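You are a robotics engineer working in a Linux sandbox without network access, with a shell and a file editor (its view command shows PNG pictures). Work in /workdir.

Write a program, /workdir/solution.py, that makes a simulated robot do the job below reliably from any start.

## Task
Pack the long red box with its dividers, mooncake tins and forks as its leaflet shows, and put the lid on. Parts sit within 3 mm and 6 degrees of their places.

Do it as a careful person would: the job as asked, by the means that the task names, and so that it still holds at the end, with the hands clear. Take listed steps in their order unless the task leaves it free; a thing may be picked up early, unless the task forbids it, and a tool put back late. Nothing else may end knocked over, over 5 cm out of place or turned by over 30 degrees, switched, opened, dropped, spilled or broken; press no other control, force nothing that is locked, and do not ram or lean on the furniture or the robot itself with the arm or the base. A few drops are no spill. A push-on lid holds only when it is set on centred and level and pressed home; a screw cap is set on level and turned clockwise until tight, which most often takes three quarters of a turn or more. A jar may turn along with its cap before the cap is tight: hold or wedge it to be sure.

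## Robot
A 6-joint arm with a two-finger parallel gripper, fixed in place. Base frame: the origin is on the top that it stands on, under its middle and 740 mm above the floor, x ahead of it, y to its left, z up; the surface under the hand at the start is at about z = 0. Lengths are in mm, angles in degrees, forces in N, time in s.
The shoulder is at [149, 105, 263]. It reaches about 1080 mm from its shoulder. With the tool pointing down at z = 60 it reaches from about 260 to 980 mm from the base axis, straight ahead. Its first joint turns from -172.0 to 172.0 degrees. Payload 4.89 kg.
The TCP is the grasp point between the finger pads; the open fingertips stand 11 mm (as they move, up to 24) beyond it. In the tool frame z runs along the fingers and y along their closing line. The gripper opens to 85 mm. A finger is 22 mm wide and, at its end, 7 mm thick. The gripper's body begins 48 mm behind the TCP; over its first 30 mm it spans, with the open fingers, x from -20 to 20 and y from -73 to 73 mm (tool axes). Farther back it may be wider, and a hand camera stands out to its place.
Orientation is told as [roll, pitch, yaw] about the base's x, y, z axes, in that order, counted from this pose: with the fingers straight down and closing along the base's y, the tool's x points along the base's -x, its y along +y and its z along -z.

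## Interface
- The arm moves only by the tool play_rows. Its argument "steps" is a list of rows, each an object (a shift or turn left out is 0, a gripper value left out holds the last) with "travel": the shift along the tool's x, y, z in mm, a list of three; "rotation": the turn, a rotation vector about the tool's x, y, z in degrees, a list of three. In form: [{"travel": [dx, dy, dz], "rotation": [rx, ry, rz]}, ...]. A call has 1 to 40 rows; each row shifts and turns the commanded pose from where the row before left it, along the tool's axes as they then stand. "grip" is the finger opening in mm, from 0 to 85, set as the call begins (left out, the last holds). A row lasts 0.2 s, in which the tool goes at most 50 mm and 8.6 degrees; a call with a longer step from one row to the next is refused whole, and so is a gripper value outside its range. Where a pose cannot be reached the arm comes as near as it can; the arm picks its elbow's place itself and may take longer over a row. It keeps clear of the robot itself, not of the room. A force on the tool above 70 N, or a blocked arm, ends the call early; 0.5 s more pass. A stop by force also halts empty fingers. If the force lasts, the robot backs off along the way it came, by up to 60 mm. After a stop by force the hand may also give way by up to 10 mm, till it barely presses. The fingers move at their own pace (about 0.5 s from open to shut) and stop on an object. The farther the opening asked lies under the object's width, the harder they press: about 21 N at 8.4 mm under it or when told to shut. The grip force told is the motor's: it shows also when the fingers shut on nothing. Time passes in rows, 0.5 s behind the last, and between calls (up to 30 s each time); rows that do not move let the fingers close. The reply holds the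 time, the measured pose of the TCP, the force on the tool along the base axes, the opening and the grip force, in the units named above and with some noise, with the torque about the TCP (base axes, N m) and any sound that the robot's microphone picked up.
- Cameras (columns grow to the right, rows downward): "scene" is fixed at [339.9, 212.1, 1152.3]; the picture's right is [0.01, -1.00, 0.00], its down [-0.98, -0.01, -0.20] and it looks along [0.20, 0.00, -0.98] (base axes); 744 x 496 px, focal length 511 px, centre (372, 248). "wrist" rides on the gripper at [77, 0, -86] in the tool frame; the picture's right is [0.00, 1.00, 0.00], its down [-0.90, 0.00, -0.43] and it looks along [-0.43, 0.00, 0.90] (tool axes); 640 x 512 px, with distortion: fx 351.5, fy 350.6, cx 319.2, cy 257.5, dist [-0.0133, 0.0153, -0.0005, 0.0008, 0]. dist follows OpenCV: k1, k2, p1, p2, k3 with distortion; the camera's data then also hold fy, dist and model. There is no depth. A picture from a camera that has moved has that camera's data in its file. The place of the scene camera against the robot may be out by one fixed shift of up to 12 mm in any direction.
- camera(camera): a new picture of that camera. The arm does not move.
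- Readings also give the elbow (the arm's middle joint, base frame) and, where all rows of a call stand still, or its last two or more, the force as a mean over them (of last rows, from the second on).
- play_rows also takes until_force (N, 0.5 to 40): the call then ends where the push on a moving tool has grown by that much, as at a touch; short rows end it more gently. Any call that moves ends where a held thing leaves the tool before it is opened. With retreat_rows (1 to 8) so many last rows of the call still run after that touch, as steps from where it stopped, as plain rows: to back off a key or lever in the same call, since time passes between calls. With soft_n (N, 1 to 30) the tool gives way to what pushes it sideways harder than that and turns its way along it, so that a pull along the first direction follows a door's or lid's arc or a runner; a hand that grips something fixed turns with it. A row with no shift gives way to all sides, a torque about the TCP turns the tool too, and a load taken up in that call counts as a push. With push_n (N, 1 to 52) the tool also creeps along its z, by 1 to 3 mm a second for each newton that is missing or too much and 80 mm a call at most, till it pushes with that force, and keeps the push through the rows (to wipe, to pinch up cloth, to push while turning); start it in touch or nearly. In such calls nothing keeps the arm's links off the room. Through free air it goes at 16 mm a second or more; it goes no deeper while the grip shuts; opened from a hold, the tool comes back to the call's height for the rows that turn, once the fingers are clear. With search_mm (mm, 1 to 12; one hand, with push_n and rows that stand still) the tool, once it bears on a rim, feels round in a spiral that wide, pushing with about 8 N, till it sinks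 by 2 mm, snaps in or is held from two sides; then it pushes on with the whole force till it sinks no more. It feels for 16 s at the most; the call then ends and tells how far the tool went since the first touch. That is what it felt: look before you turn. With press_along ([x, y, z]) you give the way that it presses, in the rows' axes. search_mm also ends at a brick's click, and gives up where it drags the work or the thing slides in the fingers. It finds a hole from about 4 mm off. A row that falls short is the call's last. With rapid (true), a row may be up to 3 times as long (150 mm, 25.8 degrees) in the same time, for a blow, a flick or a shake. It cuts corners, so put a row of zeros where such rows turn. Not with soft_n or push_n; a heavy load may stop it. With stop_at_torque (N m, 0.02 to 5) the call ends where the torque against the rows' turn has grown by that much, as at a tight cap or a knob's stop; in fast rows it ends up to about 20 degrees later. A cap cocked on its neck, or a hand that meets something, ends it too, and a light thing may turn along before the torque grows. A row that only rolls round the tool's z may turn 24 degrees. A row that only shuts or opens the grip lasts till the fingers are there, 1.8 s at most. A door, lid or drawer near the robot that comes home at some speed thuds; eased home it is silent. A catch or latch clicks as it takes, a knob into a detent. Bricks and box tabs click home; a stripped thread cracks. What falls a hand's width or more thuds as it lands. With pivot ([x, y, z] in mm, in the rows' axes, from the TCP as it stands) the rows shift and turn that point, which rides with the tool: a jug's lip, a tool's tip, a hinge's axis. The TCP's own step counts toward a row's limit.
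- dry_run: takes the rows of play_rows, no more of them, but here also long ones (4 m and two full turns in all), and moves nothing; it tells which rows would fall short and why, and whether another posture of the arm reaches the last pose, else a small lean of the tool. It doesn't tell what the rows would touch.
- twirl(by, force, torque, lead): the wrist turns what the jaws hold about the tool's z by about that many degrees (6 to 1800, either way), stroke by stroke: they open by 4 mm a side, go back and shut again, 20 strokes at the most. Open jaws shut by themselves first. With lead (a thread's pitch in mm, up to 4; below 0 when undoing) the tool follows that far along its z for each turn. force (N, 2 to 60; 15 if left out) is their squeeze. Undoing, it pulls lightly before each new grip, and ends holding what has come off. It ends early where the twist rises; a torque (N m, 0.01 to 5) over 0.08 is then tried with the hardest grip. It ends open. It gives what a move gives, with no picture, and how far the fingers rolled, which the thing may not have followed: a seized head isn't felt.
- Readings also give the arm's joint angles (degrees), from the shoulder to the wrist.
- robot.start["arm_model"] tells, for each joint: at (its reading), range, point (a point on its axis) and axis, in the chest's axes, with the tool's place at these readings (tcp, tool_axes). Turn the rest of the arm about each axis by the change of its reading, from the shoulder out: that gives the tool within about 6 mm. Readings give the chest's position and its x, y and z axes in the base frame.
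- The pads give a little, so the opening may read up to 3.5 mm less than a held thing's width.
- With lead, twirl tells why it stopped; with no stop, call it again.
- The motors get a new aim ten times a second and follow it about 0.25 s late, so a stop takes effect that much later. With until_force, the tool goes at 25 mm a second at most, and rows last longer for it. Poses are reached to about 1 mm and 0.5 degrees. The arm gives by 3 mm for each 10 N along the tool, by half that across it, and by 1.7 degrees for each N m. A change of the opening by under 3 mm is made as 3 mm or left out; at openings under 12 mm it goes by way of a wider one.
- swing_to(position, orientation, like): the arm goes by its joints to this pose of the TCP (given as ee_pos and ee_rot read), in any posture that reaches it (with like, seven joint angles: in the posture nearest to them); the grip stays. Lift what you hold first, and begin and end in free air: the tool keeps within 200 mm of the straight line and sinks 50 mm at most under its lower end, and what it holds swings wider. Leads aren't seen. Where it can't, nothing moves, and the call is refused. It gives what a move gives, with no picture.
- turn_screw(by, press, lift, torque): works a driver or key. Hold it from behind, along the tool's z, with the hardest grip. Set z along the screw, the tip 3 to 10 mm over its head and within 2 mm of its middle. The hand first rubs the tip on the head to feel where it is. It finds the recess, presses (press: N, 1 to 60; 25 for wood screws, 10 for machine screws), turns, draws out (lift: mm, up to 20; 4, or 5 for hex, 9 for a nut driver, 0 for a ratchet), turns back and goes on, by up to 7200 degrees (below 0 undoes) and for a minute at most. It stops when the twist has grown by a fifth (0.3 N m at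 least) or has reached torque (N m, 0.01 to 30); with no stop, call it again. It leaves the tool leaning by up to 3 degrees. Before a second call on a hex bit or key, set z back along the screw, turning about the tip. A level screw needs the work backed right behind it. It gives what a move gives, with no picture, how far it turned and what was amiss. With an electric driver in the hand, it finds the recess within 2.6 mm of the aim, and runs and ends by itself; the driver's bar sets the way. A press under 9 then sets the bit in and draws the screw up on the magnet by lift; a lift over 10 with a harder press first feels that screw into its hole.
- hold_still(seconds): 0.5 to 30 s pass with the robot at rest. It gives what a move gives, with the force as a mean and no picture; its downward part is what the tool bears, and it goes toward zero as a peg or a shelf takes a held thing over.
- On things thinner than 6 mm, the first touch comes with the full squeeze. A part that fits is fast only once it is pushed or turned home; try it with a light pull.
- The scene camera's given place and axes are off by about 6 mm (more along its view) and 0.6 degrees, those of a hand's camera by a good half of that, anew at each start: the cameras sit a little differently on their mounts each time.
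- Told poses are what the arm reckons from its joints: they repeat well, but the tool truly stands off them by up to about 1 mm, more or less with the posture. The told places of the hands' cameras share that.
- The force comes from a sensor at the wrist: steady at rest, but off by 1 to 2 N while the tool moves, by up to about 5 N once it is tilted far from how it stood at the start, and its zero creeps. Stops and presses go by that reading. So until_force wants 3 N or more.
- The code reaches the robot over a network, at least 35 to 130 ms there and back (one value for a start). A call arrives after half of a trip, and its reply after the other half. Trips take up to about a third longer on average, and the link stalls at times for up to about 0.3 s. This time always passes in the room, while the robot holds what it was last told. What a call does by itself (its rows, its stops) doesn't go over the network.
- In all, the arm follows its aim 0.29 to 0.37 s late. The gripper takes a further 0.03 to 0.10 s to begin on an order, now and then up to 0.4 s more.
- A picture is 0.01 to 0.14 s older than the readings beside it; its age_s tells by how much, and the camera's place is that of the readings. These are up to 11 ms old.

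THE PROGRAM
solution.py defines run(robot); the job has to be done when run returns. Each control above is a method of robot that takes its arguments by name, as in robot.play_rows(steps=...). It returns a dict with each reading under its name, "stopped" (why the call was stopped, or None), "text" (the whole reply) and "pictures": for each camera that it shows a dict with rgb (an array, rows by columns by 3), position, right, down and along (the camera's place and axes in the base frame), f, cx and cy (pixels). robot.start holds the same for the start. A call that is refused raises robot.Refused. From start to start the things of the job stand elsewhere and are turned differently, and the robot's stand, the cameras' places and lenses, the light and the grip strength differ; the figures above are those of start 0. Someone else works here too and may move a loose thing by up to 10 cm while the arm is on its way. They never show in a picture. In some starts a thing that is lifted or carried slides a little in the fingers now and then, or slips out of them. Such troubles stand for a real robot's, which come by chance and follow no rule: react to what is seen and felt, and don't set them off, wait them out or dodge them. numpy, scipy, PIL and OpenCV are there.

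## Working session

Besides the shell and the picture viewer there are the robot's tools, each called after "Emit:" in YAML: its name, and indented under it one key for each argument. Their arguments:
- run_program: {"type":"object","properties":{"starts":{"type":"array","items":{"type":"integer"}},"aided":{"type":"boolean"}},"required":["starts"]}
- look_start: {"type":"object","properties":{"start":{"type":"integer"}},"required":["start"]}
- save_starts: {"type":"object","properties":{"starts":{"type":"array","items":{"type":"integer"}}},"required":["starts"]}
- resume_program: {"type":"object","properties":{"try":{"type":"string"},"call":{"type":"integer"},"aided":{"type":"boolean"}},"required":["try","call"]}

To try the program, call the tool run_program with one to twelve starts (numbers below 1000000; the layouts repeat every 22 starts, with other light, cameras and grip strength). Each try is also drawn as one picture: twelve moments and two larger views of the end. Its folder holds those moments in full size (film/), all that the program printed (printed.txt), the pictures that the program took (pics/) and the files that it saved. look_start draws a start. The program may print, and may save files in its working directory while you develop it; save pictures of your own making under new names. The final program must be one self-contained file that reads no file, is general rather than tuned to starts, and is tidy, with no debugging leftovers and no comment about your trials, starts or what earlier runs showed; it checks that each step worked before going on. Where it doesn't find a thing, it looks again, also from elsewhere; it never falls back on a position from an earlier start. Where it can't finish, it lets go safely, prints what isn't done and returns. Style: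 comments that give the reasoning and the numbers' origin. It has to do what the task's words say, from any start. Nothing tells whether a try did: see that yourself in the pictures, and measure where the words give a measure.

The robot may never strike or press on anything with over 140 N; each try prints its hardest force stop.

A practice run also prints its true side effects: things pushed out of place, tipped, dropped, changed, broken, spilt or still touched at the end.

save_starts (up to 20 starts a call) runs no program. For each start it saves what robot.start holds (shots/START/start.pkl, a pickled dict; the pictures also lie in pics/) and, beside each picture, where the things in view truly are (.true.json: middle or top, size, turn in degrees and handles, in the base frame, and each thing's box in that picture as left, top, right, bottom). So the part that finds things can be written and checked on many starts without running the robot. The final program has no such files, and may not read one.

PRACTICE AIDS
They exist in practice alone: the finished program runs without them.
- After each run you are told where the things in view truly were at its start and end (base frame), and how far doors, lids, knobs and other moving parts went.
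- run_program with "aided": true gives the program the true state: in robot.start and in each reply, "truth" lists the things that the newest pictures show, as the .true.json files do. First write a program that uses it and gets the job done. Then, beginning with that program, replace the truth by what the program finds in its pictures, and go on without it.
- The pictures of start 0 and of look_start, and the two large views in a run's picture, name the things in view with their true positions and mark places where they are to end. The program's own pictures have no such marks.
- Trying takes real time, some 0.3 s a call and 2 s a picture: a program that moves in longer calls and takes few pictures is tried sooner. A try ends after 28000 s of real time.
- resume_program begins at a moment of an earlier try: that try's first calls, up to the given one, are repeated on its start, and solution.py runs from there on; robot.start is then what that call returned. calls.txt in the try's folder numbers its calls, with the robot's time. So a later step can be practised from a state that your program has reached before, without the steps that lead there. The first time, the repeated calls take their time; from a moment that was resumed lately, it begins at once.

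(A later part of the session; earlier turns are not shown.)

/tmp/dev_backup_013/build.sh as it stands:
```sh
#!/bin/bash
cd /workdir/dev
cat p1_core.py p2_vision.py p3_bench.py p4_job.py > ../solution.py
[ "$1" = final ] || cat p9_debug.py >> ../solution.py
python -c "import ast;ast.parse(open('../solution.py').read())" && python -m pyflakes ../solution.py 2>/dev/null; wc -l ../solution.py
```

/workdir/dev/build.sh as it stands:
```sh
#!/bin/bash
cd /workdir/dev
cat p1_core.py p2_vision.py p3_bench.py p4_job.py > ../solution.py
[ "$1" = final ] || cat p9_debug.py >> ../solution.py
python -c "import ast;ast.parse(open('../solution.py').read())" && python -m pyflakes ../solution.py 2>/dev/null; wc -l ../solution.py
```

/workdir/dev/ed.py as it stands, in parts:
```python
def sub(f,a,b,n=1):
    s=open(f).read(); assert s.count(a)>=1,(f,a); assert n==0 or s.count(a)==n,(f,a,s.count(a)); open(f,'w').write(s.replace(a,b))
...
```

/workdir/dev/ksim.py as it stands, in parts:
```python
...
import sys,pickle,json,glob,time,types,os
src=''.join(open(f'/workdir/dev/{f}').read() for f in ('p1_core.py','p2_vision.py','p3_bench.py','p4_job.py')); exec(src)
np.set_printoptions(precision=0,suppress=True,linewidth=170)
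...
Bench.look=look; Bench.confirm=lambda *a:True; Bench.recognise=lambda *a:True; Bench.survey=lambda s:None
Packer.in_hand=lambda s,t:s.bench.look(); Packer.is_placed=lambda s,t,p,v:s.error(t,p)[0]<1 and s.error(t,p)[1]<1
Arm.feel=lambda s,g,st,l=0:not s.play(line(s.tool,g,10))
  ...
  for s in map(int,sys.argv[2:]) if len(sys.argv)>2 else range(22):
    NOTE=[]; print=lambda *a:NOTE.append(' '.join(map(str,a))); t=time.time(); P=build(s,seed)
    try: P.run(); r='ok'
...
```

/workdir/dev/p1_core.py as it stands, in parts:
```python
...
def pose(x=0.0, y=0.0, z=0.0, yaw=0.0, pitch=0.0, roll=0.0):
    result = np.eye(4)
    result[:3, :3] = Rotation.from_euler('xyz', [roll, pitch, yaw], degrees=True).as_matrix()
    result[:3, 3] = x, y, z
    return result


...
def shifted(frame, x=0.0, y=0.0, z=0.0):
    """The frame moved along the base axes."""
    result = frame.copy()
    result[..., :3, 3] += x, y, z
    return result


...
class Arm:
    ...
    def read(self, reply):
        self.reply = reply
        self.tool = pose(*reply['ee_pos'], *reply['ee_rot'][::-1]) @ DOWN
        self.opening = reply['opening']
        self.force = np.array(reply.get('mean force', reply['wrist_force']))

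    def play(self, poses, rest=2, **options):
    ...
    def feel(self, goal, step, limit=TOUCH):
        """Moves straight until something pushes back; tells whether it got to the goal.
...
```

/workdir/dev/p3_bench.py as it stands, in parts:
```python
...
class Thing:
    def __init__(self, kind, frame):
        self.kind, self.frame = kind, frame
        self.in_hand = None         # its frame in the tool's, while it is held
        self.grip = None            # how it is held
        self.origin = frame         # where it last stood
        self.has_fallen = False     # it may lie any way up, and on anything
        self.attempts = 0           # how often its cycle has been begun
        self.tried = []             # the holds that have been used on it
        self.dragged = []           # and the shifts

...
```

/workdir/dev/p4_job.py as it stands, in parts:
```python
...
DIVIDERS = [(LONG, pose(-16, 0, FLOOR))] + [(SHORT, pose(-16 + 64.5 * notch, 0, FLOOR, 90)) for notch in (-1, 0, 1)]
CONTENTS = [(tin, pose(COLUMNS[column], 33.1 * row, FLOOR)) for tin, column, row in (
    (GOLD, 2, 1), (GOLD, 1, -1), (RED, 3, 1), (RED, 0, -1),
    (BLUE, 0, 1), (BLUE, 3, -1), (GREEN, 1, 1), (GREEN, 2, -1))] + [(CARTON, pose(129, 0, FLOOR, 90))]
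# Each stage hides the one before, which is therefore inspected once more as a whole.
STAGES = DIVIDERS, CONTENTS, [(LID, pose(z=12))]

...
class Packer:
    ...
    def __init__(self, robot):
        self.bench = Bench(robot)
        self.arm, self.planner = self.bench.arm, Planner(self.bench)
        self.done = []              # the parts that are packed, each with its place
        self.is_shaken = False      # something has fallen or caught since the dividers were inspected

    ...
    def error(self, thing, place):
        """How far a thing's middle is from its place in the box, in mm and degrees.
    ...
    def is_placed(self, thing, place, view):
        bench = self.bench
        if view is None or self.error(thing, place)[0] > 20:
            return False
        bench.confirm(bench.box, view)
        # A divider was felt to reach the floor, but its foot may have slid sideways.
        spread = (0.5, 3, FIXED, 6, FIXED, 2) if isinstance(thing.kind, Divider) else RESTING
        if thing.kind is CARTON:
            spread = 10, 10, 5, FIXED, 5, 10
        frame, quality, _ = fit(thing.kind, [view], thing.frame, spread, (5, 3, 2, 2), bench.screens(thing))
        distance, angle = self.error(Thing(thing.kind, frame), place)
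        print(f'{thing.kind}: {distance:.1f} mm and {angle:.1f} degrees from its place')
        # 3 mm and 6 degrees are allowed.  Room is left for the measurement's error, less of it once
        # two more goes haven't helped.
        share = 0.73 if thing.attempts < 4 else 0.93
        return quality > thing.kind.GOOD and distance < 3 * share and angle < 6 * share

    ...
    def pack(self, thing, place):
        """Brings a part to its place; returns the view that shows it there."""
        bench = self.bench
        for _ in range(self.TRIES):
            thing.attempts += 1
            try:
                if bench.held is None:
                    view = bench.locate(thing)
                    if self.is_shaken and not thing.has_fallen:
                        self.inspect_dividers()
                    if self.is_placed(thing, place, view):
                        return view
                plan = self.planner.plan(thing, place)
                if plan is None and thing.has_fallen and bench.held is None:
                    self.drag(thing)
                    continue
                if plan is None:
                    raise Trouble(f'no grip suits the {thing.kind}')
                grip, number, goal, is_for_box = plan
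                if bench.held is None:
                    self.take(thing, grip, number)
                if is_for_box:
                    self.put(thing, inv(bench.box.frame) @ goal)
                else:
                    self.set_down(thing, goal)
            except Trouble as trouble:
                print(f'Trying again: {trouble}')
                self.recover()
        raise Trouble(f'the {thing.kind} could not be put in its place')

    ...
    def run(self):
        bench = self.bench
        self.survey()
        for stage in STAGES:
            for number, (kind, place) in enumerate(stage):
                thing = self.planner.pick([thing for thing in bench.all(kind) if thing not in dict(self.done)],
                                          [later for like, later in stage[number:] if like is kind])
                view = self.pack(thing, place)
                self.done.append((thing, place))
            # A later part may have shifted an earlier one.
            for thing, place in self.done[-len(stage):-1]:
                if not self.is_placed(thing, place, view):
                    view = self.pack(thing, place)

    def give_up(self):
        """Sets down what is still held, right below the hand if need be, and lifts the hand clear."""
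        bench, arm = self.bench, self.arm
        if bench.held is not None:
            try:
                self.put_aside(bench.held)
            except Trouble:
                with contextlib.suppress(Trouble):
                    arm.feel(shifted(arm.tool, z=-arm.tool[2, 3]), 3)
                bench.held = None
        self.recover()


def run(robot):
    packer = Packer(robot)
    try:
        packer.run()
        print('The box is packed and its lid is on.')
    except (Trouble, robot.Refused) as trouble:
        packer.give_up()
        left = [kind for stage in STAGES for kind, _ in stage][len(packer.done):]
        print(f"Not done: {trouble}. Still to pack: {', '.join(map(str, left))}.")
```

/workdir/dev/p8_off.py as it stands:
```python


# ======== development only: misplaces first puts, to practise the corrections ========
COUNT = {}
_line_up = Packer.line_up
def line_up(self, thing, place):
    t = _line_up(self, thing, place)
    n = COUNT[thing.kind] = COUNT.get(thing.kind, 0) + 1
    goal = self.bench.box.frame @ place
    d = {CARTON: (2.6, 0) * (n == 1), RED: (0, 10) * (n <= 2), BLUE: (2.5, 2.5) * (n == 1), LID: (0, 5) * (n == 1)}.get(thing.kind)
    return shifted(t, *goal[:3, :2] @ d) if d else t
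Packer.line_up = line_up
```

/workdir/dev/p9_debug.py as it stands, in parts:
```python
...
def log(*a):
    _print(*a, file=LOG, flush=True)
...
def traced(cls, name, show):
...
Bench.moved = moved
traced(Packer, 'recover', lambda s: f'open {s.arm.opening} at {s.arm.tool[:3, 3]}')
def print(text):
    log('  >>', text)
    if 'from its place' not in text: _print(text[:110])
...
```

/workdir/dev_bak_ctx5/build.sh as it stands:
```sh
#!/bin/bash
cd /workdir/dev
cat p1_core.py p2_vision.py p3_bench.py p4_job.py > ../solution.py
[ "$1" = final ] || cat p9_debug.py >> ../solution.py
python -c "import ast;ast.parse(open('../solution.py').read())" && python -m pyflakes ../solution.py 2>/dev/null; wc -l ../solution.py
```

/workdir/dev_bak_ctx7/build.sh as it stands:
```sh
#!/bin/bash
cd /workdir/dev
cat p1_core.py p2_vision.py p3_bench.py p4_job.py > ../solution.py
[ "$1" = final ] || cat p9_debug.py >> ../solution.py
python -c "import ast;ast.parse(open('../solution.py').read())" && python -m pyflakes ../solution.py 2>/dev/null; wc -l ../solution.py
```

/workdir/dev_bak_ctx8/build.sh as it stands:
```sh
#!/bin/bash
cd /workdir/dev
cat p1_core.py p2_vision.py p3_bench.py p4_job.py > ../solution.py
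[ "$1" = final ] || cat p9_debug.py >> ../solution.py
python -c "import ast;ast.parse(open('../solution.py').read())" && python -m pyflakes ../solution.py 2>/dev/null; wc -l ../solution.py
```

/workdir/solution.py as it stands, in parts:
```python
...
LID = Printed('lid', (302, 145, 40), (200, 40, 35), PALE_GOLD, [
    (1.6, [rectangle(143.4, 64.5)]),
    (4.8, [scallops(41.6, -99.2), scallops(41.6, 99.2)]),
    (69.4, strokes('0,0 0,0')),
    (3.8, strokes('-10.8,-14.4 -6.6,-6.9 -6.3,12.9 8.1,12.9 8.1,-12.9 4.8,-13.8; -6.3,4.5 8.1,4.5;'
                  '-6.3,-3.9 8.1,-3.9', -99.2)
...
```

View /tmp/m.png

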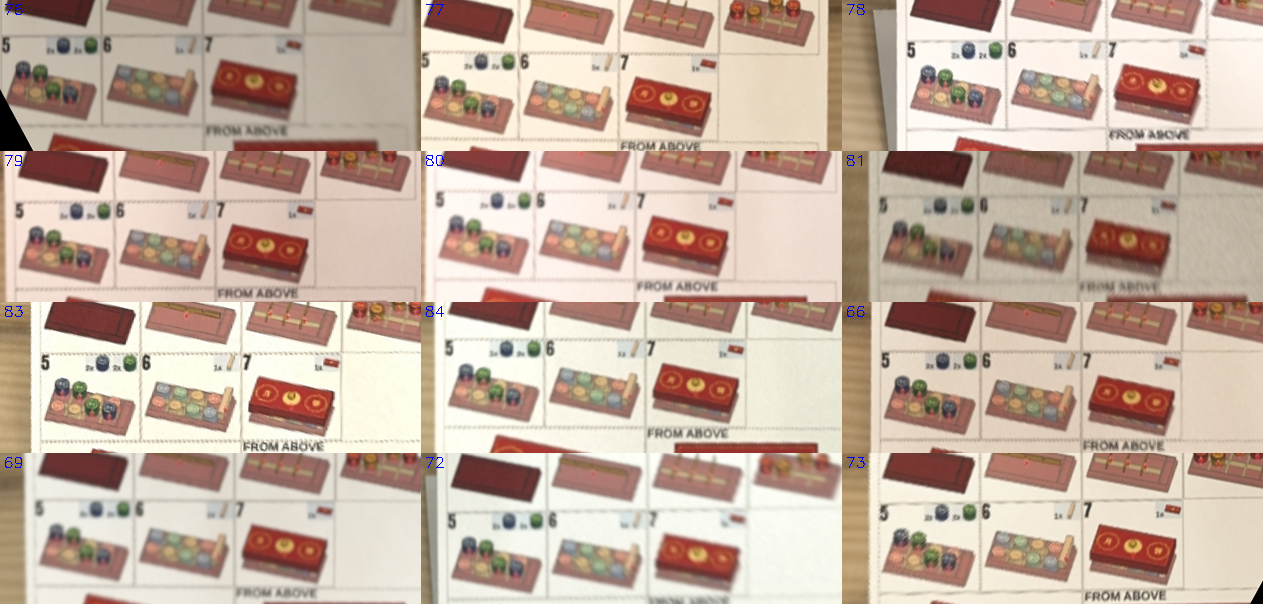

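```bash
cd /workdir/dev; cat > /tmp/e.py <<'E'
from ed import *
sub('p1_core.py',"""        self.force = np.array(reply.get('mean force', reply['wrist_force']))
""","")
sub('p3_bench.py',"""        self.attempts = 0           # how often its cycle has been begun
""","""        self.attempts = 0           # how often its cycle has been begun
        self.miss = None            # how far from its place it was last measured, in mm and degrees
""")
sub('p4_job.py',"STAGES = DIVIDERS, CONTENTS, [(LID, pose(z=12))]","STAGES = {'Dividers': DIVIDERS, 'Tins and carton': CONTENTS, 'Lid': [(LID, pose(z=12))]}")
sub('p4_job.py',"""        distance, angle = self.error(Thing(thing.kind, frame), place)
        print(f'{thing.kind}: {distance:.1f} mm and {angle:.1f} degrees from its place')
""","""        thing.miss = distance, angle = self.error(Thing(thing.kind, frame), place)
""")
sub('p4_job.py',"        for stage in STAGES:\n","        for name, stage in STAGES.items():\n")
sub('p4_job.py',"""                    view = self.pack(thing, place)

    def give_up""","""                    view = self.pack(thing, place)
            distance, angle = np.max([thing.miss for thing, _ in self.done[-len(stage):]], 0)
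            print(f'{name}: in place to {distance:.1f} mm and {angle:.1f} degrees.')

    def give_up""")
sub('p4_job.py',"for stage in STAGES for kind","for stage in STAGES.values() for kind")
sub('p4_job.py',"""        self.done = []  ""","""        # numpy raises a ValueError where a measurement comes out empty or singular.
        self.faults = Trouble, robot.Refused, ValueError
        self.done = []  """)
sub('p4_job.py',"            except Trouble as trouble:\n","            except self.faults as trouble:\n",2)
sub('p4_job.py',"    except (Trouble, robot.Refused) as trouble:\n","    except packer.faults as trouble:\n")
sub('p4_job.py',"""            except Trouble:
                with contextlib.suppress(Trouble):
                    arm.feel(shifted(arm.tool, z=-arm.tool[2, 3]), 3)""","""            except self.faults:
                with contextlib.suppress(Trouble):
                    arm.feel(shifted(arm.tool, z=-arm.tool[2, 3]), 3)""")
sub('p9_debug.py',"traced(Packer, 'recover',","""_placed = Packer.is_placed
def is_placed(self, thing, place, view):
    thing.miss = None; r = _placed(self, thing, place, view)
    if thing.miss: log(f'  >> {thing.kind}: {thing.miss[0]:.1f} mm and {thing.miss[1]:.1f} degrees from its place')
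    return r
Packer.is_placed = is_placed
traced(Packer, 'recover',""")
sub('ksim.py',"Packer.is_placed=lambda s,t,p,v:s.error(t,p)[0]<1","Packer.is_placed=lambda s,t,p,v:setattr(t,'miss',(0,0)) or s.error(t,p)[0]<1")
sub('ksim.py',"print=lambda *a:NOTE.append(' '.join(map(str,a)))","print=lambda *a:'in place' in a[0] or NOTE.append(' '.join(map(str,a)))")
E
./e.sh; python ksim.py 0 14 | cut -c1-200; ./build.sh final; tail -62 ../solution.py
```

```text
2457 ../solution.py
14 ok 49s pts 17227 rows 1487 ['short divider plain lean 20 off 17', 'red tin plain lean 20 off 0', 'fork carton plain lean 30 off 12']
2369 ../solution.py
                    continue
                if plan is None:
                    raise Trouble(f'no grip suits the {thing.kind}')
                grip, number, goal, is_for_box = plan
                if bench.held is None:
                    self.take(thing, grip, number)
                if is_for_box:
                    self.put(thing, inv(bench.box.frame) @ goal)
                else:
                    self.set_down(thing, goal)
            except self.faults as trouble:
                print(f'Trying again: {trouble}')
                self.recover()
        raise Trouble(f'the {thing.kind} could not be put in its place')

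    def survey(self):
        for _ in range(3):
            try:
                return self.bench.survey()
            except self.faults as trouble:
                print(f'Trying again: {trouble}')
                self.recover()
        raise Trouble('the table could not be surveyed')

    def run(self):
        bench = self.bench
        self.survey()
        for name, stage in STAGES.items():
            for number, (kind, place) in enumerate(stage):
                thing = self.planner.pick([thing for thing in bench.all(kind) if thing not in dict(self.done)],
                                          [later for like, later in stage[number:] if like is kind])
                view = self.pack(thing, place)
                self.done.append((thing, place))
            # A later part may have shifted an earlier one.
            for thing, place in self.done[-len(stage):-1]:
                if not self.is_placed(thing, place, view):
                    view = self.pack(thing, place)
            distance, angle = np.max([thing.miss for thing, _ in self.done[-len(stage):]], 0)
            print(f'{name}: in place to {distance:.1f} mm and {angle:.1f} degrees.')

    def give_up(self):
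        """Sets down what is still held, right below the hand if need be, and lifts the hand clear."""
        bench, arm = self.bench, self.arm
        if bench.held is not None:
            try:
                self.put_aside(bench.held)
            except self.faults:
                with contextlib.suppress(Trouble):
                    arm.feel(shifted(arm.tool, z=-arm.tool[2, 3]), 3)
                bench.held = None
        self.recover()


def run(robot):
    packer = Packer(robot)
    try:
        packer.run()
        print('The box is packed and its lid is on.')
    except packer.faults as trouble:
        packer.give_up()
        left = [kind for stage in STAGES.values() for kind, _ in stage][len(packer.done):]
        print(f"Not done: {trouble}. Still to pack: {', '.join(map(str, left))}.")
```

Emit:
run_program:
  starts: [87,88,89,90,91,92,93,94,95,96,97]

```text
start 87: the program ran to its end; ended at 875 s after 472 calls; force stops 0; side effects: none; picture: runs/043_start87/film.png
truly, at the start (base frame, mm): long red box middle [399.0, 188.0, 17.0], turned 121.0 degrees; long gold divider middle [360.0, -99.0, 18.0], turned -51.0 degrees; short gold divider middle [379.0, -179.0, 18.0], turned -51.0 degrees; short gold divider middle [352.0, -201.0, 18.0], turned -51.0 degrees; fork carton middle [387.0, -33.0, 19.0], turned 52.0 degrees; red mooncake tin middle [923.0, 108.0, 21.0], turned 110.0 degrees; red mooncake tin middle [552.0, 490.0, 21.0], turned -93.0 degrees; gold mooncake tin middle [507.0, 314.0, 21.0], turned -38.0 degrees; gold mooncake tin middle [899.0, 197.0, 21.0], turned -39.0 degrees; green mooncake tin middle [827.0, 451.0, 21.0], turned -78.0 degrees; green mooncake tin middle [809.0, 287.0, 21.0], turned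 -53.0 degrees; blue mooncake tin middle [647.0, 313.0, 21.0], turned -33.0 degrees; blue mooncake tin middle [910.0, 356.0, 21.0], turned 45.0 degrees; long red lid middle [661.0, 27.0, 32.0], turned -128.0 degrees
truly, at the end (base frame, mm): long red box middle [398.0, 188.0, 17.0], turned 121.0 degrees; long red lid middle [399.0, 188.0, 44.0], turned 121.0 degrees; divider holder middle [327.0, -125.0, 7.0], turned -141.0 degrees; lantern post middle [212.0, -170.0, 53.0], turned -135.0 degrees; lantern post middle [262.0, -219.0, 53.0], turned -135.0 degrees
Dividers: in place to 1.3 mm and 1.1 degrees.
Trying again: a move ended early: stopped in row 6: the held thing left the tool; the commanded pose is now the measured one
Tins and carton: in place to 2.0 mm and 0.7 degrees.
Lid: in place to 0.7 mm and 0.9 degrees.
The box is packed and its lid is on.

start 88: the program ran to its end; ended at 962 s after 495 calls; force stops 0; side effects: none; picture: runs/043_start88/film.png
truly, at the start (base frame, mm): long red box middle [456.0, 212.0, 17.0], turned -139.0 degrees; long gold divider middle [324.0, -121.0, 18.0], turned -36.0 degrees; short gold divider middle [243.0, -106.0, 18.0], turned -36.0 degrees; short gold divider middle [365.0, -193.0, 18.0], turned -36.0 degrees; short gold divider middle [345.0, -222.0, 18.0], turned -36.0 degrees; fork carton middle [355.0, -7.0, 19.0], turned -84.0 degrees; red mooncake tin middle [719.0, 235.0, 21.0], turned 99.0 degrees; red mooncake tin middle [758.0, 329.0, 21.0], turned 136.0 degrees; gold mooncake tin middle [555.0, 476.0, 21.0], turned 153.0 degrees; gold mooncake tin middle [742.0, 489.0, 21.0], turned -62.0 degrees; green mooncake tin middle [936.0, 322.0, 21.0], turned 33.0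 degrees; green mooncake tin middle [822.0, 285.0, 21.0], turned 153.0 degrees; blue mooncake tin middle [804.0, 170.0, 21.0], turned 85.0 degrees; blue mooncake tin middle [1013.0, 226.0, 21.0], turned 84.0 degrees; long red lid middle [588.0, -30.0, 32.0], turned -142.0 degrees; gift set leaflet middle [758.0, -169.0, 133.0], turned -133.0 degrees
truly, at the end (base frame, mm): long red lid middle [454.0, 215.0, 44.0], turned -139.0 degrees; divider holder middle [300.0, -156.0, 7.0], turned -126.0 degrees
Dividers: in place to 0.5 mm and 0.9 degrees.
Tins and carton: in place to 1.6 mm and 0.7 degrees.
Lid: in place to 0.5 mm and 0.8 degrees.
The box is packed and its lid is on.

start 89: the program ran to its end; ended at 885 s after 456 calls; force stops 0; side effects: none; picture: runs/043_start89/film.png
truly, at the start (base frame, mm): long red box middle [483.0, 329.0, 17.0], turned -45.0 degrees; long gold divider middle [441.0, -54.0, 18.0], turned -43.0 degrees; short gold divider middle [362.0, -28.0, 18.0], turned -43.0 degrees; short gold divider middle [472.0, -131.0, 18.0], turned -43.0 degrees; short gold divider middle [448.0, -156.0, 18.0], turned -43.0 degrees; fork carton middle [403.0, 126.0, 19.0], turned -146.0 degrees; red mooncake tin middle [789.0, 285.0, 21.0], turned 142.0 degrees; red mooncake tin middle [726.0, 357.0, 21.0], turned -27.0 degrees; gold mooncake tin middle [922.0, 472.0, 21.0], turned 49.0 degrees; gold mooncake tin middle [809.0, 188.0, 21.0], turned 115.0 degrees; green mooncake tin middle [977.0, 131.0, 21.0], turned 136.0 degrees; green mooncake tin middle [1036.0, 283.0, 21.0], turned -74.0 degrees; blue mooncake tin middle [635.0, 448.0, 21.0], turned 77.0 degrees; blue mooncake tin middle [787.0, 450.0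, 21.0], turned 30.0 degrees; long red lid middle [669.0, 43.0, 32.0], turned -134.0 degrees; divider holder middle [412.0, -85.0, 7.0], turned -133.0 degrees
truly, at the end (base frame, mm): long red box middle [483.0, 330.0, 17.0], turned -45.0 degrees; long red lid middle [483.0, 329.0, 44.0], turned -45.0 degrees
Dividers: in place to 0.3 mm and 0.6 degrees.
Trying again: the gold tin caught on something
Tins and carton: in place to 2.2 mm and 1.0 degrees.
Lid: in place to 0.4 mm and 0.7 degrees.
The box is packed and its lid is on.

start 90: the program ran to its end; ended at 853 s after 470 calls; force stops 0; side effects: none; picture: runs/043_start90/film.png
truly, at the start (base frame, mm): long red box middle [383.0, 166.0, 17.0], turned -60.0 degrees; long gold divider middle [392.0, -138.0, 18.0], turned -52.0 degrees; short gold divider middle [318.0, -101.0, 18.0], turned -52.0 degrees; short gold divider middle [411.0, -218.0, 18.0], turned -52.0 degrees; short gold divider middle [384.0, -240.0, 18.0], turned -52.0 degrees; fork carton middle [287.0, -125.0, 28.0], turned -142.0 degrees; red mooncake tin middle [869.0, 313.0, 21.0], turned 84.0 degrees; red mooncake tin middle [763.0, 511.0, 21.0], turned -8.0 degrees; gold mooncake tin middle [843.0, 143.0, 21.0], turned 160.0 degrees; gold mooncake tin middle [746.0, 268.0, 21.0], turned -92.0 degrees; green mooncake tin middle [1016.0, 245.0, 21.0], turned 161.0 degrees; green mooncake tin middle [579.0, 201.0, 21.0], turned -83.0 degrees; blue mooncake tin middle [956.0, 108.0, 21.0], turned -18.0 degrees; blue mooncake tin middle [736.0, 108.0, 21.0], turned 42.0 degrees; long red lid middle [583.0, -15.0, 32.0], turned -136.0 degrees
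truly, at the end (base frame, mm): long red box middle [380.0, 166.0, 17.0], turned -60.0 degrees; long red lid middle [378.0, 166.0, 44.0], turned -60.0 degrees; divider holder middle [360.0, -163.0, 7.0], turned -142.0 degrees
Dividers: in place to 0.4 mm and 1.4 degrees.
Tins and carton: in place to 1.9 mm and 1.8 degrees.
Lid: in place to 0.8 mm and 0.8 degrees.
The box is packed and its lid is on.

start 91: the program ran to its end; ended at 925 s after 478 calls; force stops 0; side effects: none; picture: runs/043_start91/film.png
truly, at the start (base frame, mm): long red box middle [570.0, 191.0, 17.0], turned -135.0 degrees; long gold divider middle [445.0, -33.0, 18.0], turned -43.0 degrees; short gold divider middle [366.0, -8.0, 18.0], turned -43.0 degrees; short gold divider middle [476.0, -110.0, 18.0], turned -43.0 degrees; short gold divider middle [452.0, -136.0, 18.0], turned -43.0 degrees; fork carton middle [377.0, 182.0, 19.0], turned 135.0 degrees; red mooncake tin middle [552.0, 352.0, 21.0], turned -29.0 degrees; red mooncake tin middle [672.0, 514.0, 21.0], turned 159.0 degrees; gold mooncake tin middle [680.0, 392.0, 21.0], turned -8.0 degrees; gold mooncake tin middle [866.0, 461.0, 21.0], turned -45.0 degrees; green mooncake tin middle [919.0, 563.0, 21.0], turned -102.0 degrees; green mooncake tin middle [899.0, 371.0, 21.0], turned 66.0 degrees; blue mooncake tin middle [791.0, 331.0, 21.0], turned 69.0 degrees; blue mooncake tin middle [1000.0, 307.0, 21.0], turned -56.0 degrees; long red lid middle [689.0, 67.0, 32.0], turned -135.0 degrees
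truly, at the end (base frame, mm): long red box middle [570.0, 192.0, 17.0], turned -136.0 degrees; long red lid middle [569.0, 193.0, 44.0], turned -136.0 degrees; divider holder middle [416.0, -64.0, 7.0], turned -133.0 degrees; gift set leaflet middle [862.0, -46.0, 133.0], turned -140.0 degrees; lantern post middle [283.0, -99.0, 53.0], turned -135.0 degrees; lantern post middle [332.0, -148.0, 53.0], turned -135.0 degrees
Trying again: a move ended early: stopped in row 6: the held thing left the tool; the commanded pose is now the measured one
Dividers: in place to 0.4 mm and 1.6 degrees.
Trying again: the fingers did not shut on the gold tin
Tins and carton: in place to 1.9 mm and 0.8 degrees.
Lid: in place to 0.5 mm and 0.8 degrees.
The box is packed and its lid is on.

start 92: the program ran to its end; ended at 3304 s after 1419 calls; force stops 7, the hardest at 108 N; side effects: none; picture: runs/043_start92/film.png
truly, at the start (base frame, mm): long red box middle [396.0, -155.0, 17.0], turned 7.0 degrees; long gold divider middle [190.0, -375.0, 18.0], turned -87.0 degrees; short gold divider middle [152.0, -302.0, 18.0], turned -87.0 degrees; short gold divider middle [158.0, -452.0, 18.0], turned -87.0 degrees; short gold divider middle [123.0, -453.0, 18.0], turned -87.0 degrees; fork carton middle [45.0, -398.0, 19.0], turned -9.0 degrees; red mooncake tin middle [665.0, -465.0, 21.0], turned -116.0 degrees; red mooncake tin middle [648.0, -237.0, 21.0], turned 2.0 degrees; gold mooncake tin middle [743.0, -71.0, 21.0], turned -147.0 degrees; gold mooncake tin middle [789.0, -369.0, 21.0], turned -41.0 degrees; green mooncake tin middle [514.0, -316.0, 21.0], turned -114.0 degrees; green mooncake tin middle [757.0, -459.0, 21.0], turned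 61.0 degrees; blue mooncake tin middle [939.0, -368.0, 21.0], turned -101.0 degrees; blue mooncake tin middle [699.0, -580.0, 21.0], turned -2.0 degrees; long red lid middle [398.0, -449.0, 32.0], turned 177.0 degrees
truly, at the end (base frame, mm): long red box middle [397.0, -156.0, 17.0], turned 7.0 degrees; long gold divider middle [381.0, -158.0, 19.0], turned 7.0 degrees; short gold divider middle [318.0, -165.0, 19.0], turned -83.0 degrees; short gold divider middle [381.0, -157.0, 19.0], turned 97.0 degrees; short gold divider middle [445.0, -151.0, 19.0], turned 97.0 degrees; fork carton middle [661.0, -209.0, 12.0], turned -69.0 degrees; red mooncake tin middle [473.0, -113.0, 27.0], turned 7.0 degrees; red mooncake tin middle [290.0, -202.0, 27.0], turned 7.0 degrees; gold mooncake tin middle [353.0, -195.0, 27.0], turned 7.0 degrees; gold mooncake tin middle [409.0, -121.0, 27.0], turned 7.0 degrees; green mooncake tin middle [417.0, -187.0, 27.0], turned 7.0 degrees; green mooncake tin middle [345.0, -128.0, 27.0], turned 8.0 degrees; blue mooncake tin middle [281.0, -137.0, 27.0], turned 7.0 degrees; blue mooncake tin middle [480.0, -180.0, 27.0], turned 7.0 degrees; long red lid middle [398.0, -449.0, 32.0], turned 177.0 degrees; gift set leaflet middle [349.0, -660.0, 133.0], turned -177.0 degrees
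Trying again: a move ended early: stopped in row 7: the held thing left the tool; the commanded pose is now the measured one
Dividers: in place to 0.9 mm and 0.5 degrees.
Trying again: a move ended early: stopped in row 8: the held thing left the tool; the commanded pose is now the measured one
Trying again: the fork carton cannot be reached
Trying again: not found: fork carton
Trying again: not found: fork carton
Trying again: not found: fork carton
Trying again: not found: fork carton
Trying again: not found: fork carton
Trying again: not found: fork carton
Trying again: not found: fork carton
Trying again: not found: fork carton
Not done: the fork carton could not be put in its place. Still to pack: fork carton, lid.

start 93: the program ran to its end; ended at 977 s after 476 calls; force stops 0; side effects: none; picture: runs/043_start93/film.png
truly, at the start (base frame, mm): long red box middle [150.0, -442.0, 17.0], turned -47.0 degrees; long gold divider middle [255.0, -659.0, 18.0], turned 3.0 degrees; short gold divider middle [182.0, -698.0, 18.0], turned 3.0 degrees; short gold divider middle [331.0, -690.0, 18.0], turned 3.0 degrees; short gold divider middle [333.0, -725.0, 18.0], turned 3.0 degrees; fork carton middle [184.0, -738.0, 28.0], turned -87.0 degrees; red mooncake tin middle [445.0, -169.0, 21.0], turned 79.0 degrees; red mooncake tin middle [368.0, -75.0, 21.0], turned 26.0 degrees; gold mooncake tin middle [243.0, -65.0, 21.0], turned 174.0 degrees; gold mooncake tin middle [359.0, -173.0, 21.0], turned -9.0 degrees; green mooncake tin middle [207.0, 80.0, 21.0], turned -180.0 degrees; green mooncake tin middle [251.0, -195.0, 21.0], turned -63.0 degrees; blue mooncake tin middle [444.0, 108.0, 21.0], turned 123.0 degrees; blue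 mooncake tin middle [533.0, -97.0, 21.0], turned 110.0 degrees; long red lid middle [431.0, -397.0, 32.0], turned 102.0 degrees; gift set leaflet middle [653.0, -427.0, 133.0], turned -91.0 degrees
truly, at the end (base frame, mm): long red box middle [148.0, -443.0, 17.0], turned -47.0 degrees; long red lid middle [149.0, -443.0, 44.0], turned -47.0 degrees; divider holder middle [257.0, -701.0, 7.0], turned -87.0 degrees; lantern post middle [270.0, -820.0, 53.0], turned -90.0 degrees; lantern post middle [340.0, -820.0, 53.0], turned -90.0 degrees
Dividers: in place to 1.2 mm and 0.5 degrees.
Tins and carton: in place to 2.2 mm and 0.7 degrees.
Lid: in place to 0.5 mm and 0.6 degrees.
The box is packed and its lid is on.

start 94: the program ran to its end; ended at 944 s after 510 calls; force stops 0; side effects: none; picture: runs/043_start94/film.png
truly, at the start (base frame, mm): long red box middle [392.0, -59.0, 17.0], turned -39.0 degrees; long gold divider middle [542.0, -222.0, 18.0], turned 49.0 degrees; short gold divider middle [520.0, -302.0, 18.0], turned 49.0 degrees; short gold divider middle [618.0, -188.0, 18.0], turned 49.0 degrees; short gold divider middle [644.0, -211.0, 18.0], turned 49.0 degrees; fork carton middle [550.0, -328.0, 28.0], turned -41.0 degrees; red mooncake tin middle [266.0, 396.0, 21.0], turned -173.0 degrees; red mooncake tin middle [427.0, 265.0, 21.0], turned -66.0 degrees; gold mooncake tin middle [284.0, 140.0, 21.0], turned -131.0 degrees; gold mooncake tin middle [472.0, 484.0, 21.0], turned 129.0 degrees; green mooncake tin middle [404.0, 382.0, 21.0], turned 95.0 degrees; green mooncake tin middle [350.0, 223.0, 21.0], turned 66.0 degrees; blue mooncake tin middle [111.0, 439.0, 21.0], turned -20.0 degrees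; blue mooncake tin middle [-33.0, 217.0, 21.0], turned -156.0 degrees; long red lid middle [541.0, 79.0, 32.0], turned -45.0 degrees
truly, at the end (base frame, mm): long red box middle [394.0, -58.0, 17.0], turned -39.0 degrees; long red lid middle [393.0, -59.0, 44.0], turned -39.0 degrees; divider holder middle [575.0, -250.0, 7.0], turned -41.0 degrees; lantern post middle [700.0, -318.0, 53.0], turned -45.0 degrees; gift set leaflet middle [764.0, 161.0, 133.0], turned -38.0 degrees; lantern post middle [749.0, -269.0, 53.0], turned -45.0 degrees
Dividers: in place to 0.6 mm and 0.5 degrees.
Trying again: a move ended early: stopped in row 17: the held thing left the tool; the commanded pose is now the measured one
Trying again: a move ended early: stopped in row 8: the held thing left the tool; the commanded pose is now the measured one
Tins and carton: in place to 1.7 mm and 2.6 degrees.
Lid: in place to 0.4 mm and 0.8 degrees.
The box is packed and its lid is on.

start 95: the program ran to its end; ended at 1046 s after 508 calls; force stops 0; side effects: none; picture: runs/043_start95/film.png
truly, at the start (base frame, mm): long red box middle [167.0, 483.0, 17.0], turned 48.0 degrees; long gold divider middle [307.0, 285.0, 18.0], turned -2.0 degrees; short gold divider middle [230.0, 253.0, 18.0], turned -2.0 degrees; short gold divider middle [380.0, 247.0, 18.0], turned -2.0 degrees; short gold divider middle [379.0, 212.0, 18.0], turned -2.0 degrees; fork carton middle [275.0, 143.0, 19.0], turned -93.0 degrees; red mooncake tin middle [445.0, 922.0, 21.0], turned -156.0 degrees; red mooncake tin middle [384.0, 704.0, 21.0], turned -110.0 degrees; gold mooncake tin middle [268.0, 836.0, 21.0], turned 165.0 degrees; gold mooncake tin middle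 [94.0, 899.0, 21.0], turned 122.0 degrees; green mooncake tin middle [282.0, 746.0, 21.0], turned -31.0 degrees; green mooncake tin middle [278.0, 960.0, 21.0], turned -85.0 degrees; blue mooncake tin middle [580.0, 722.0, 21.0], turned -95.0 degrees; blue mooncake tin middle [85.0, 695.0, 21.0], turned 17.0 degrees; long red lid middle [436.0, 502.0, 32.0], turned -92.0 degrees
truly, at the end (base frame, mm): long red box middle [170.0, 482.0, 17.0], turned 48.0 degrees; long red lid middle [170.0, 480.0, 44.0], turned 48.0 degrees; divider holder middle [305.0, 243.0, 7.0], turned -92.0 degrees
Dividers: in place to 1.0 mm and 1.6 degrees.
Tins and carton: in place to 2.1 mm and 0.8 degrees.
Lid: in place to 0.7 mm and 0.9 degrees.
The box is packed and its lid is on.

start 96: the program ran to its end; ended at 908 s after 450 calls; force stops 0; side effects: none; picture: runs/043_start96/film.png
truly, at the start (base frame, mm): long red box middle [504.0, -178.0, 17.0], turned 16.0 degrees; long gold divider middle [261.0, -245.0, 18.0], turned -77.0 degrees; short gold divider middle [210.0, -180.0, 18.0], turned -77.0 degrees; short gold divider middle [244.0, -326.0, 18.0], turned -77.0 degrees; short gold divider middle [210.0, -334.0, 18.0], turned -77.0 degrees; fork carton middle [171.0, -189.0, 28.0], turned -167.0 degrees; red mooncake tin middle [968.0, -141.0, 21.0], turned -28.0 degrees; red mooncake tin middle [691.0, -410.0, 21.0], turned -29.0 degrees; gold mooncake tin middle [768.0, -203.0, 21.0], turned 139.0 degrees; gold mooncake tin middle [858.0, -253.0, 21.0], turned -123.0 degrees; green mooncake tin middle [838.0, -471.0, 21.0], turned -41.0 degrees; green mooncake tin middle [1000.0, -322.0, 21.0], turned -14.0 degrees; blue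 mooncake tin middle [992.0, -449.0, 21.0], turned -79.0 degrees; blue mooncake tin middle [759.0, -313.0, 21.0], turned -4.0 degrees; long red lid middle [484.0, -440.0, 32.0], turned -180.0 degrees
truly, at the end (base frame, mm): long red box middle [504.0, -176.0, 17.0], turned 16.0 degrees; long red lid middle [504.0, -177.0, 44.0], turned 16.0 degrees; divider holder middle [221.0, -255.0, 7.0], turned -167.0 degrees
Dividers: in place to 0.5 mm and 0.5 degrees.
Tins and carton: in place to 2.1 mm and 1.3 degrees.
Lid: in place to 0.5 mm and 0.9 degrees.
The box is packed and its lid is on.

start 97: the program ran to its end; ended at 883 s after 442 calls; force stops 0; side effects: none; picture: runs/043_start97/film.png
truly, at the start (base frame, mm): long red box middle [458.0, 225.0, 17.0], turned 142.0 degrees; long gold divider middle [434.0, -52.0, 18.0], turned -55.0 degrees; short gold divider middle [362.0, -11.0, 18.0], turned -55.0 degrees; short gold divider middle [448.0, -134.0, 18.0], turned -55.0 degrees; short gold divider middle [420.0, -154.0, 18.0], turned -55.0 degrees; fork carton middle [329.0, -34.0, 28.0], turned -145.0 degrees; red mooncake tin middle [985.0, 331.0, 21.0], turned -148.0 degrees; red mooncake tin middle [925.0, 424.0, 21.0], turned -133.0 degrees; gold mooncake tin middle [1002.0, 224.0, 21.0], turned -24.0 degrees; gold mooncake tin middle [822.0, 331.0, 21.0], turned 66.0 degrees; green mooncake tin middle [868.0, 247.0, 21.0], turned 12.0 degrees; green mooncake tin middle [758.0, 537.0, 21.0], turned 24.0 degrees; blue mooncake tin middle [556.0, 372.0, 21.0], turned -139.0 degrees; blue mooncake tin middle [939.0, 136.0, 21.0], turned -12.0 degrees; long red lid middle [695.0, 49.0, 32.0], turned -140.0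 degrees; divider holder middle [399.0, -77.0, 7.0], turned -145.0 degrees
truly, at the end (base frame, mm): long red box middle [455.0, 223.0, 17.0], turned 142.0 degrees; long red lid middle [454.0, 223.0, 44.0], turned 142.0 degrees; divider holder middle [399.0, -77.0, 7.0], turned -145.0 degrees
Dividers: in place to 0.6 mm and 0.4 degrees.
Tins and carton: in place to 2.1 mm and 0.8 degrees.
Lid: in place to 0.6 mm and 0.6 degrees.
The box is packed and its lid is on.
```

View /workdir/runs/043_start92/film.png

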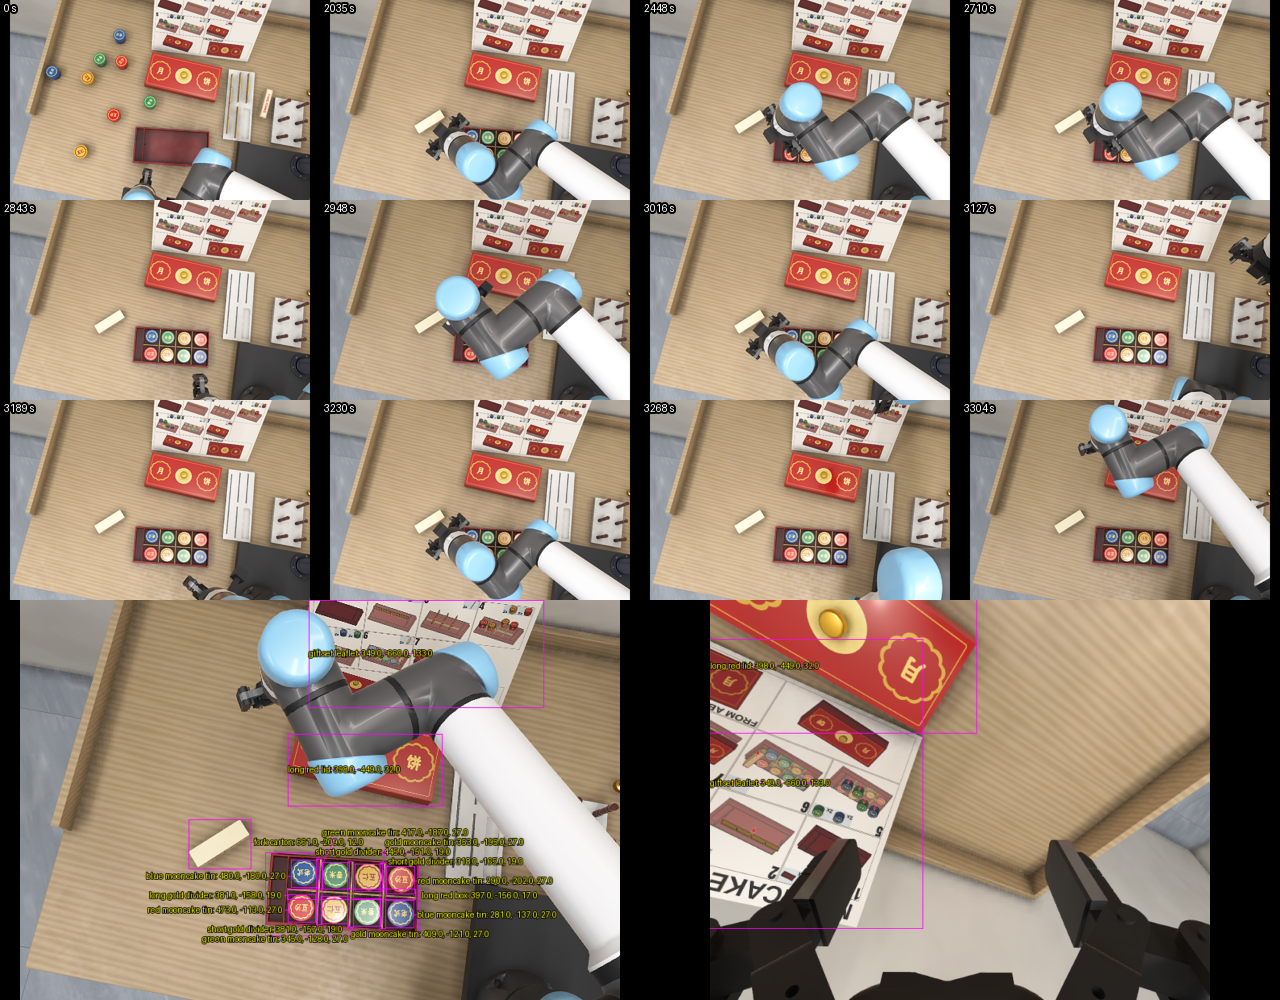

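```bash
cd /workdir/dev; cp ../solution.py ../solution_final_v1.py; ls ../runs/043_start92; grep -v -E 'play_rows$|camera$' ../runs/043_start92/calls.txt | head; ls ../runs/043_start92/pics | wc -l; ls ../runs/043_start92/pics | grep png | sort -n | sed -n '100,190p' | sed 's/_wrist.png//' | tr '\n' ' '; head -c 400 ../runs/043_start92/pics/$(ls ../runs/043_start92/pics | grep json | sort -n | sed -n 120p); ./build.sh
```

```text
calls.txt
film
film.png
pics
printed.txt
solution.py
1248
512 514 516 518 520 522 524 526 529 531 533 535 537 539 541 544 546 548 550 554 556 558 560 562 565 567 569 571 573 575 577 579 581 583 585 587 590 592 594 596 598 600 602 604 606 609 611 613 615 624_scene.png 626_scene.png 629 631 633 634_scene.png 636 638 640 641_scene.png 643 645 647 648_scene.png 650 652 654 655_scene.png 657 659 661 662_scene.png 663_scene.png 665 667 669 670_scene.png 672 674 676 677_scene.png 679 681 683 684_scene.png 686 688 690 691_scene.png 693 695 697 {"position": [520.7, -543.3, 277.7], "right": [0.2546, -0.967, -0.0018], "down": [-0.7324, -0.1941, 0.6527], "along": [-0.6315, -0.1649, -0.7576], "f": 351.5, "cx": 319.2, "cy": 257.5, "fy": 350.6, "dist": [-0.0133, 0.0153, -0.0005, 0.0008, 0], "model": "radial", "age_s": 0.038}2457 ../solution.py
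```

```bash
cd /workdir; ls; ls runs | tail -20; wc -l solution.py solution_final_v1.py dev/p*.py; cat dev/lg.sh
```

```text
dev
dev_bak_ctx5
dev_bak_ctx7
dev_bak_ctx8
pics
runs
shots
solution.py
solution_final_v1.py
start0
040_start86
041_start64
041_start70
041_start82
041_start85
041_start86
042_start70
042_start75
042_start85
043_start87
043_start88
043_start89
043_start90
043_start91
043_start92
043_start93
043_start94
043_start95
043_start96
043_start97
  2457 solution.py
  2369 solution_final_v1.py
   460 dev/p1_core.py
   758 dev/p2_vision.py
   490 dev/p3_bench.py
   661 dev/p4_job.py
    47 dev/p8_drop.py
    12 dev/p8_off.py
    55 dev/p8_old.py
    88 dev/p9_debug.py
  7397 total
#!/bin/bash
# lg.sh run [from] [count]: the main steps of a run's log
grep -E '^(DROP|take|put|set_down|drag|square|level|look_round|inspect|pack)|>>|MOVED|heard=[^N]' /workdir/runs/$1/log.txt | sed -E 's/ cpu=[0-9]+//; s/ t=[0-9.]+//; s/mount.*//; s/ +/ /g; s/\[ /[/g; s/divider/div/; s/Trying again: //; s/F=\[[^]]*\] //' | grep -v '>> DROP' | tail -n +${2:-1} | head -${3:-60} | cut -c1-${4:-150}
```

Emit:
run_program:
  starts: [92]
  aided: true

```text
start 92: the program ran to its end; ended at 1034 s after 485 calls; force stops 0; side effects: none; picture: runs/044_start92/film.png
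truly, at the start (base frame, mm): long red box middle [396.0, -155.0, 17.0], turned 7.0 degrees; long gold divider middle [190.0, -375.0, 18.0], turned -87.0 degrees; short gold divider middle [152.0, -302.0, 18.0], turned -87.0 degrees; short gold divider middle [158.0, -452.0, 18.0], turned -87.0 degrees; short gold divider middle [123.0, -453.0, 18.0], turned -87.0 degrees; fork carton middle [45.0, -398.0, 19.0], turned -9.0 degrees; red mooncake tin middle [665.0, -465.0, 21.0], turned -116.0 degrees; red mooncake tin middle [648.0, -237.0, 21.0], turned 2.0 degrees; gold mooncake tin middle [743.0, -71.0, 21.0], turned -147.0 degrees; gold mooncake tin middle [789.0, -369.0, 21.0], turned -41.0 degrees; green mooncake tin middle [514.0, -316.0, 21.0], turned -114.0 degrees; green mooncake tin middle [757.0, -459.0, 21.0], turned 61.0 degrees; blue mooncake tin middle [939.0, -368.0, 21.0], turned -101.0 degrees; blue mooncake tin middle [699.0, -580.0, 21.0], turned -2.0 degrees; long red lid middle [398.0, -449.0, 32.0], turned 177.0 degrees
truly, at the end (base frame, mm): long red lid middle [397.0, -156.0, 44.0], turned 6.0 degrees; divider holder middle [149.0, -377.0, 7.0], turned -178.0 degrees
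Trying again: a move ended early: stopped in row 6: the held thing left the tool; the commanded pose is now th
Dividers: in place to 0.5 mm and 0.5 degrees.
Trying again: a move ended early: stopped in row 6: the held thing left the tool; the commanded pose is now th
Tins and carton: in place to 1.6 mm and 1.2 degrees.
Lid: in place to 1.1 mm and 0.9 degrees.
The box is packed and its lid is on.
```

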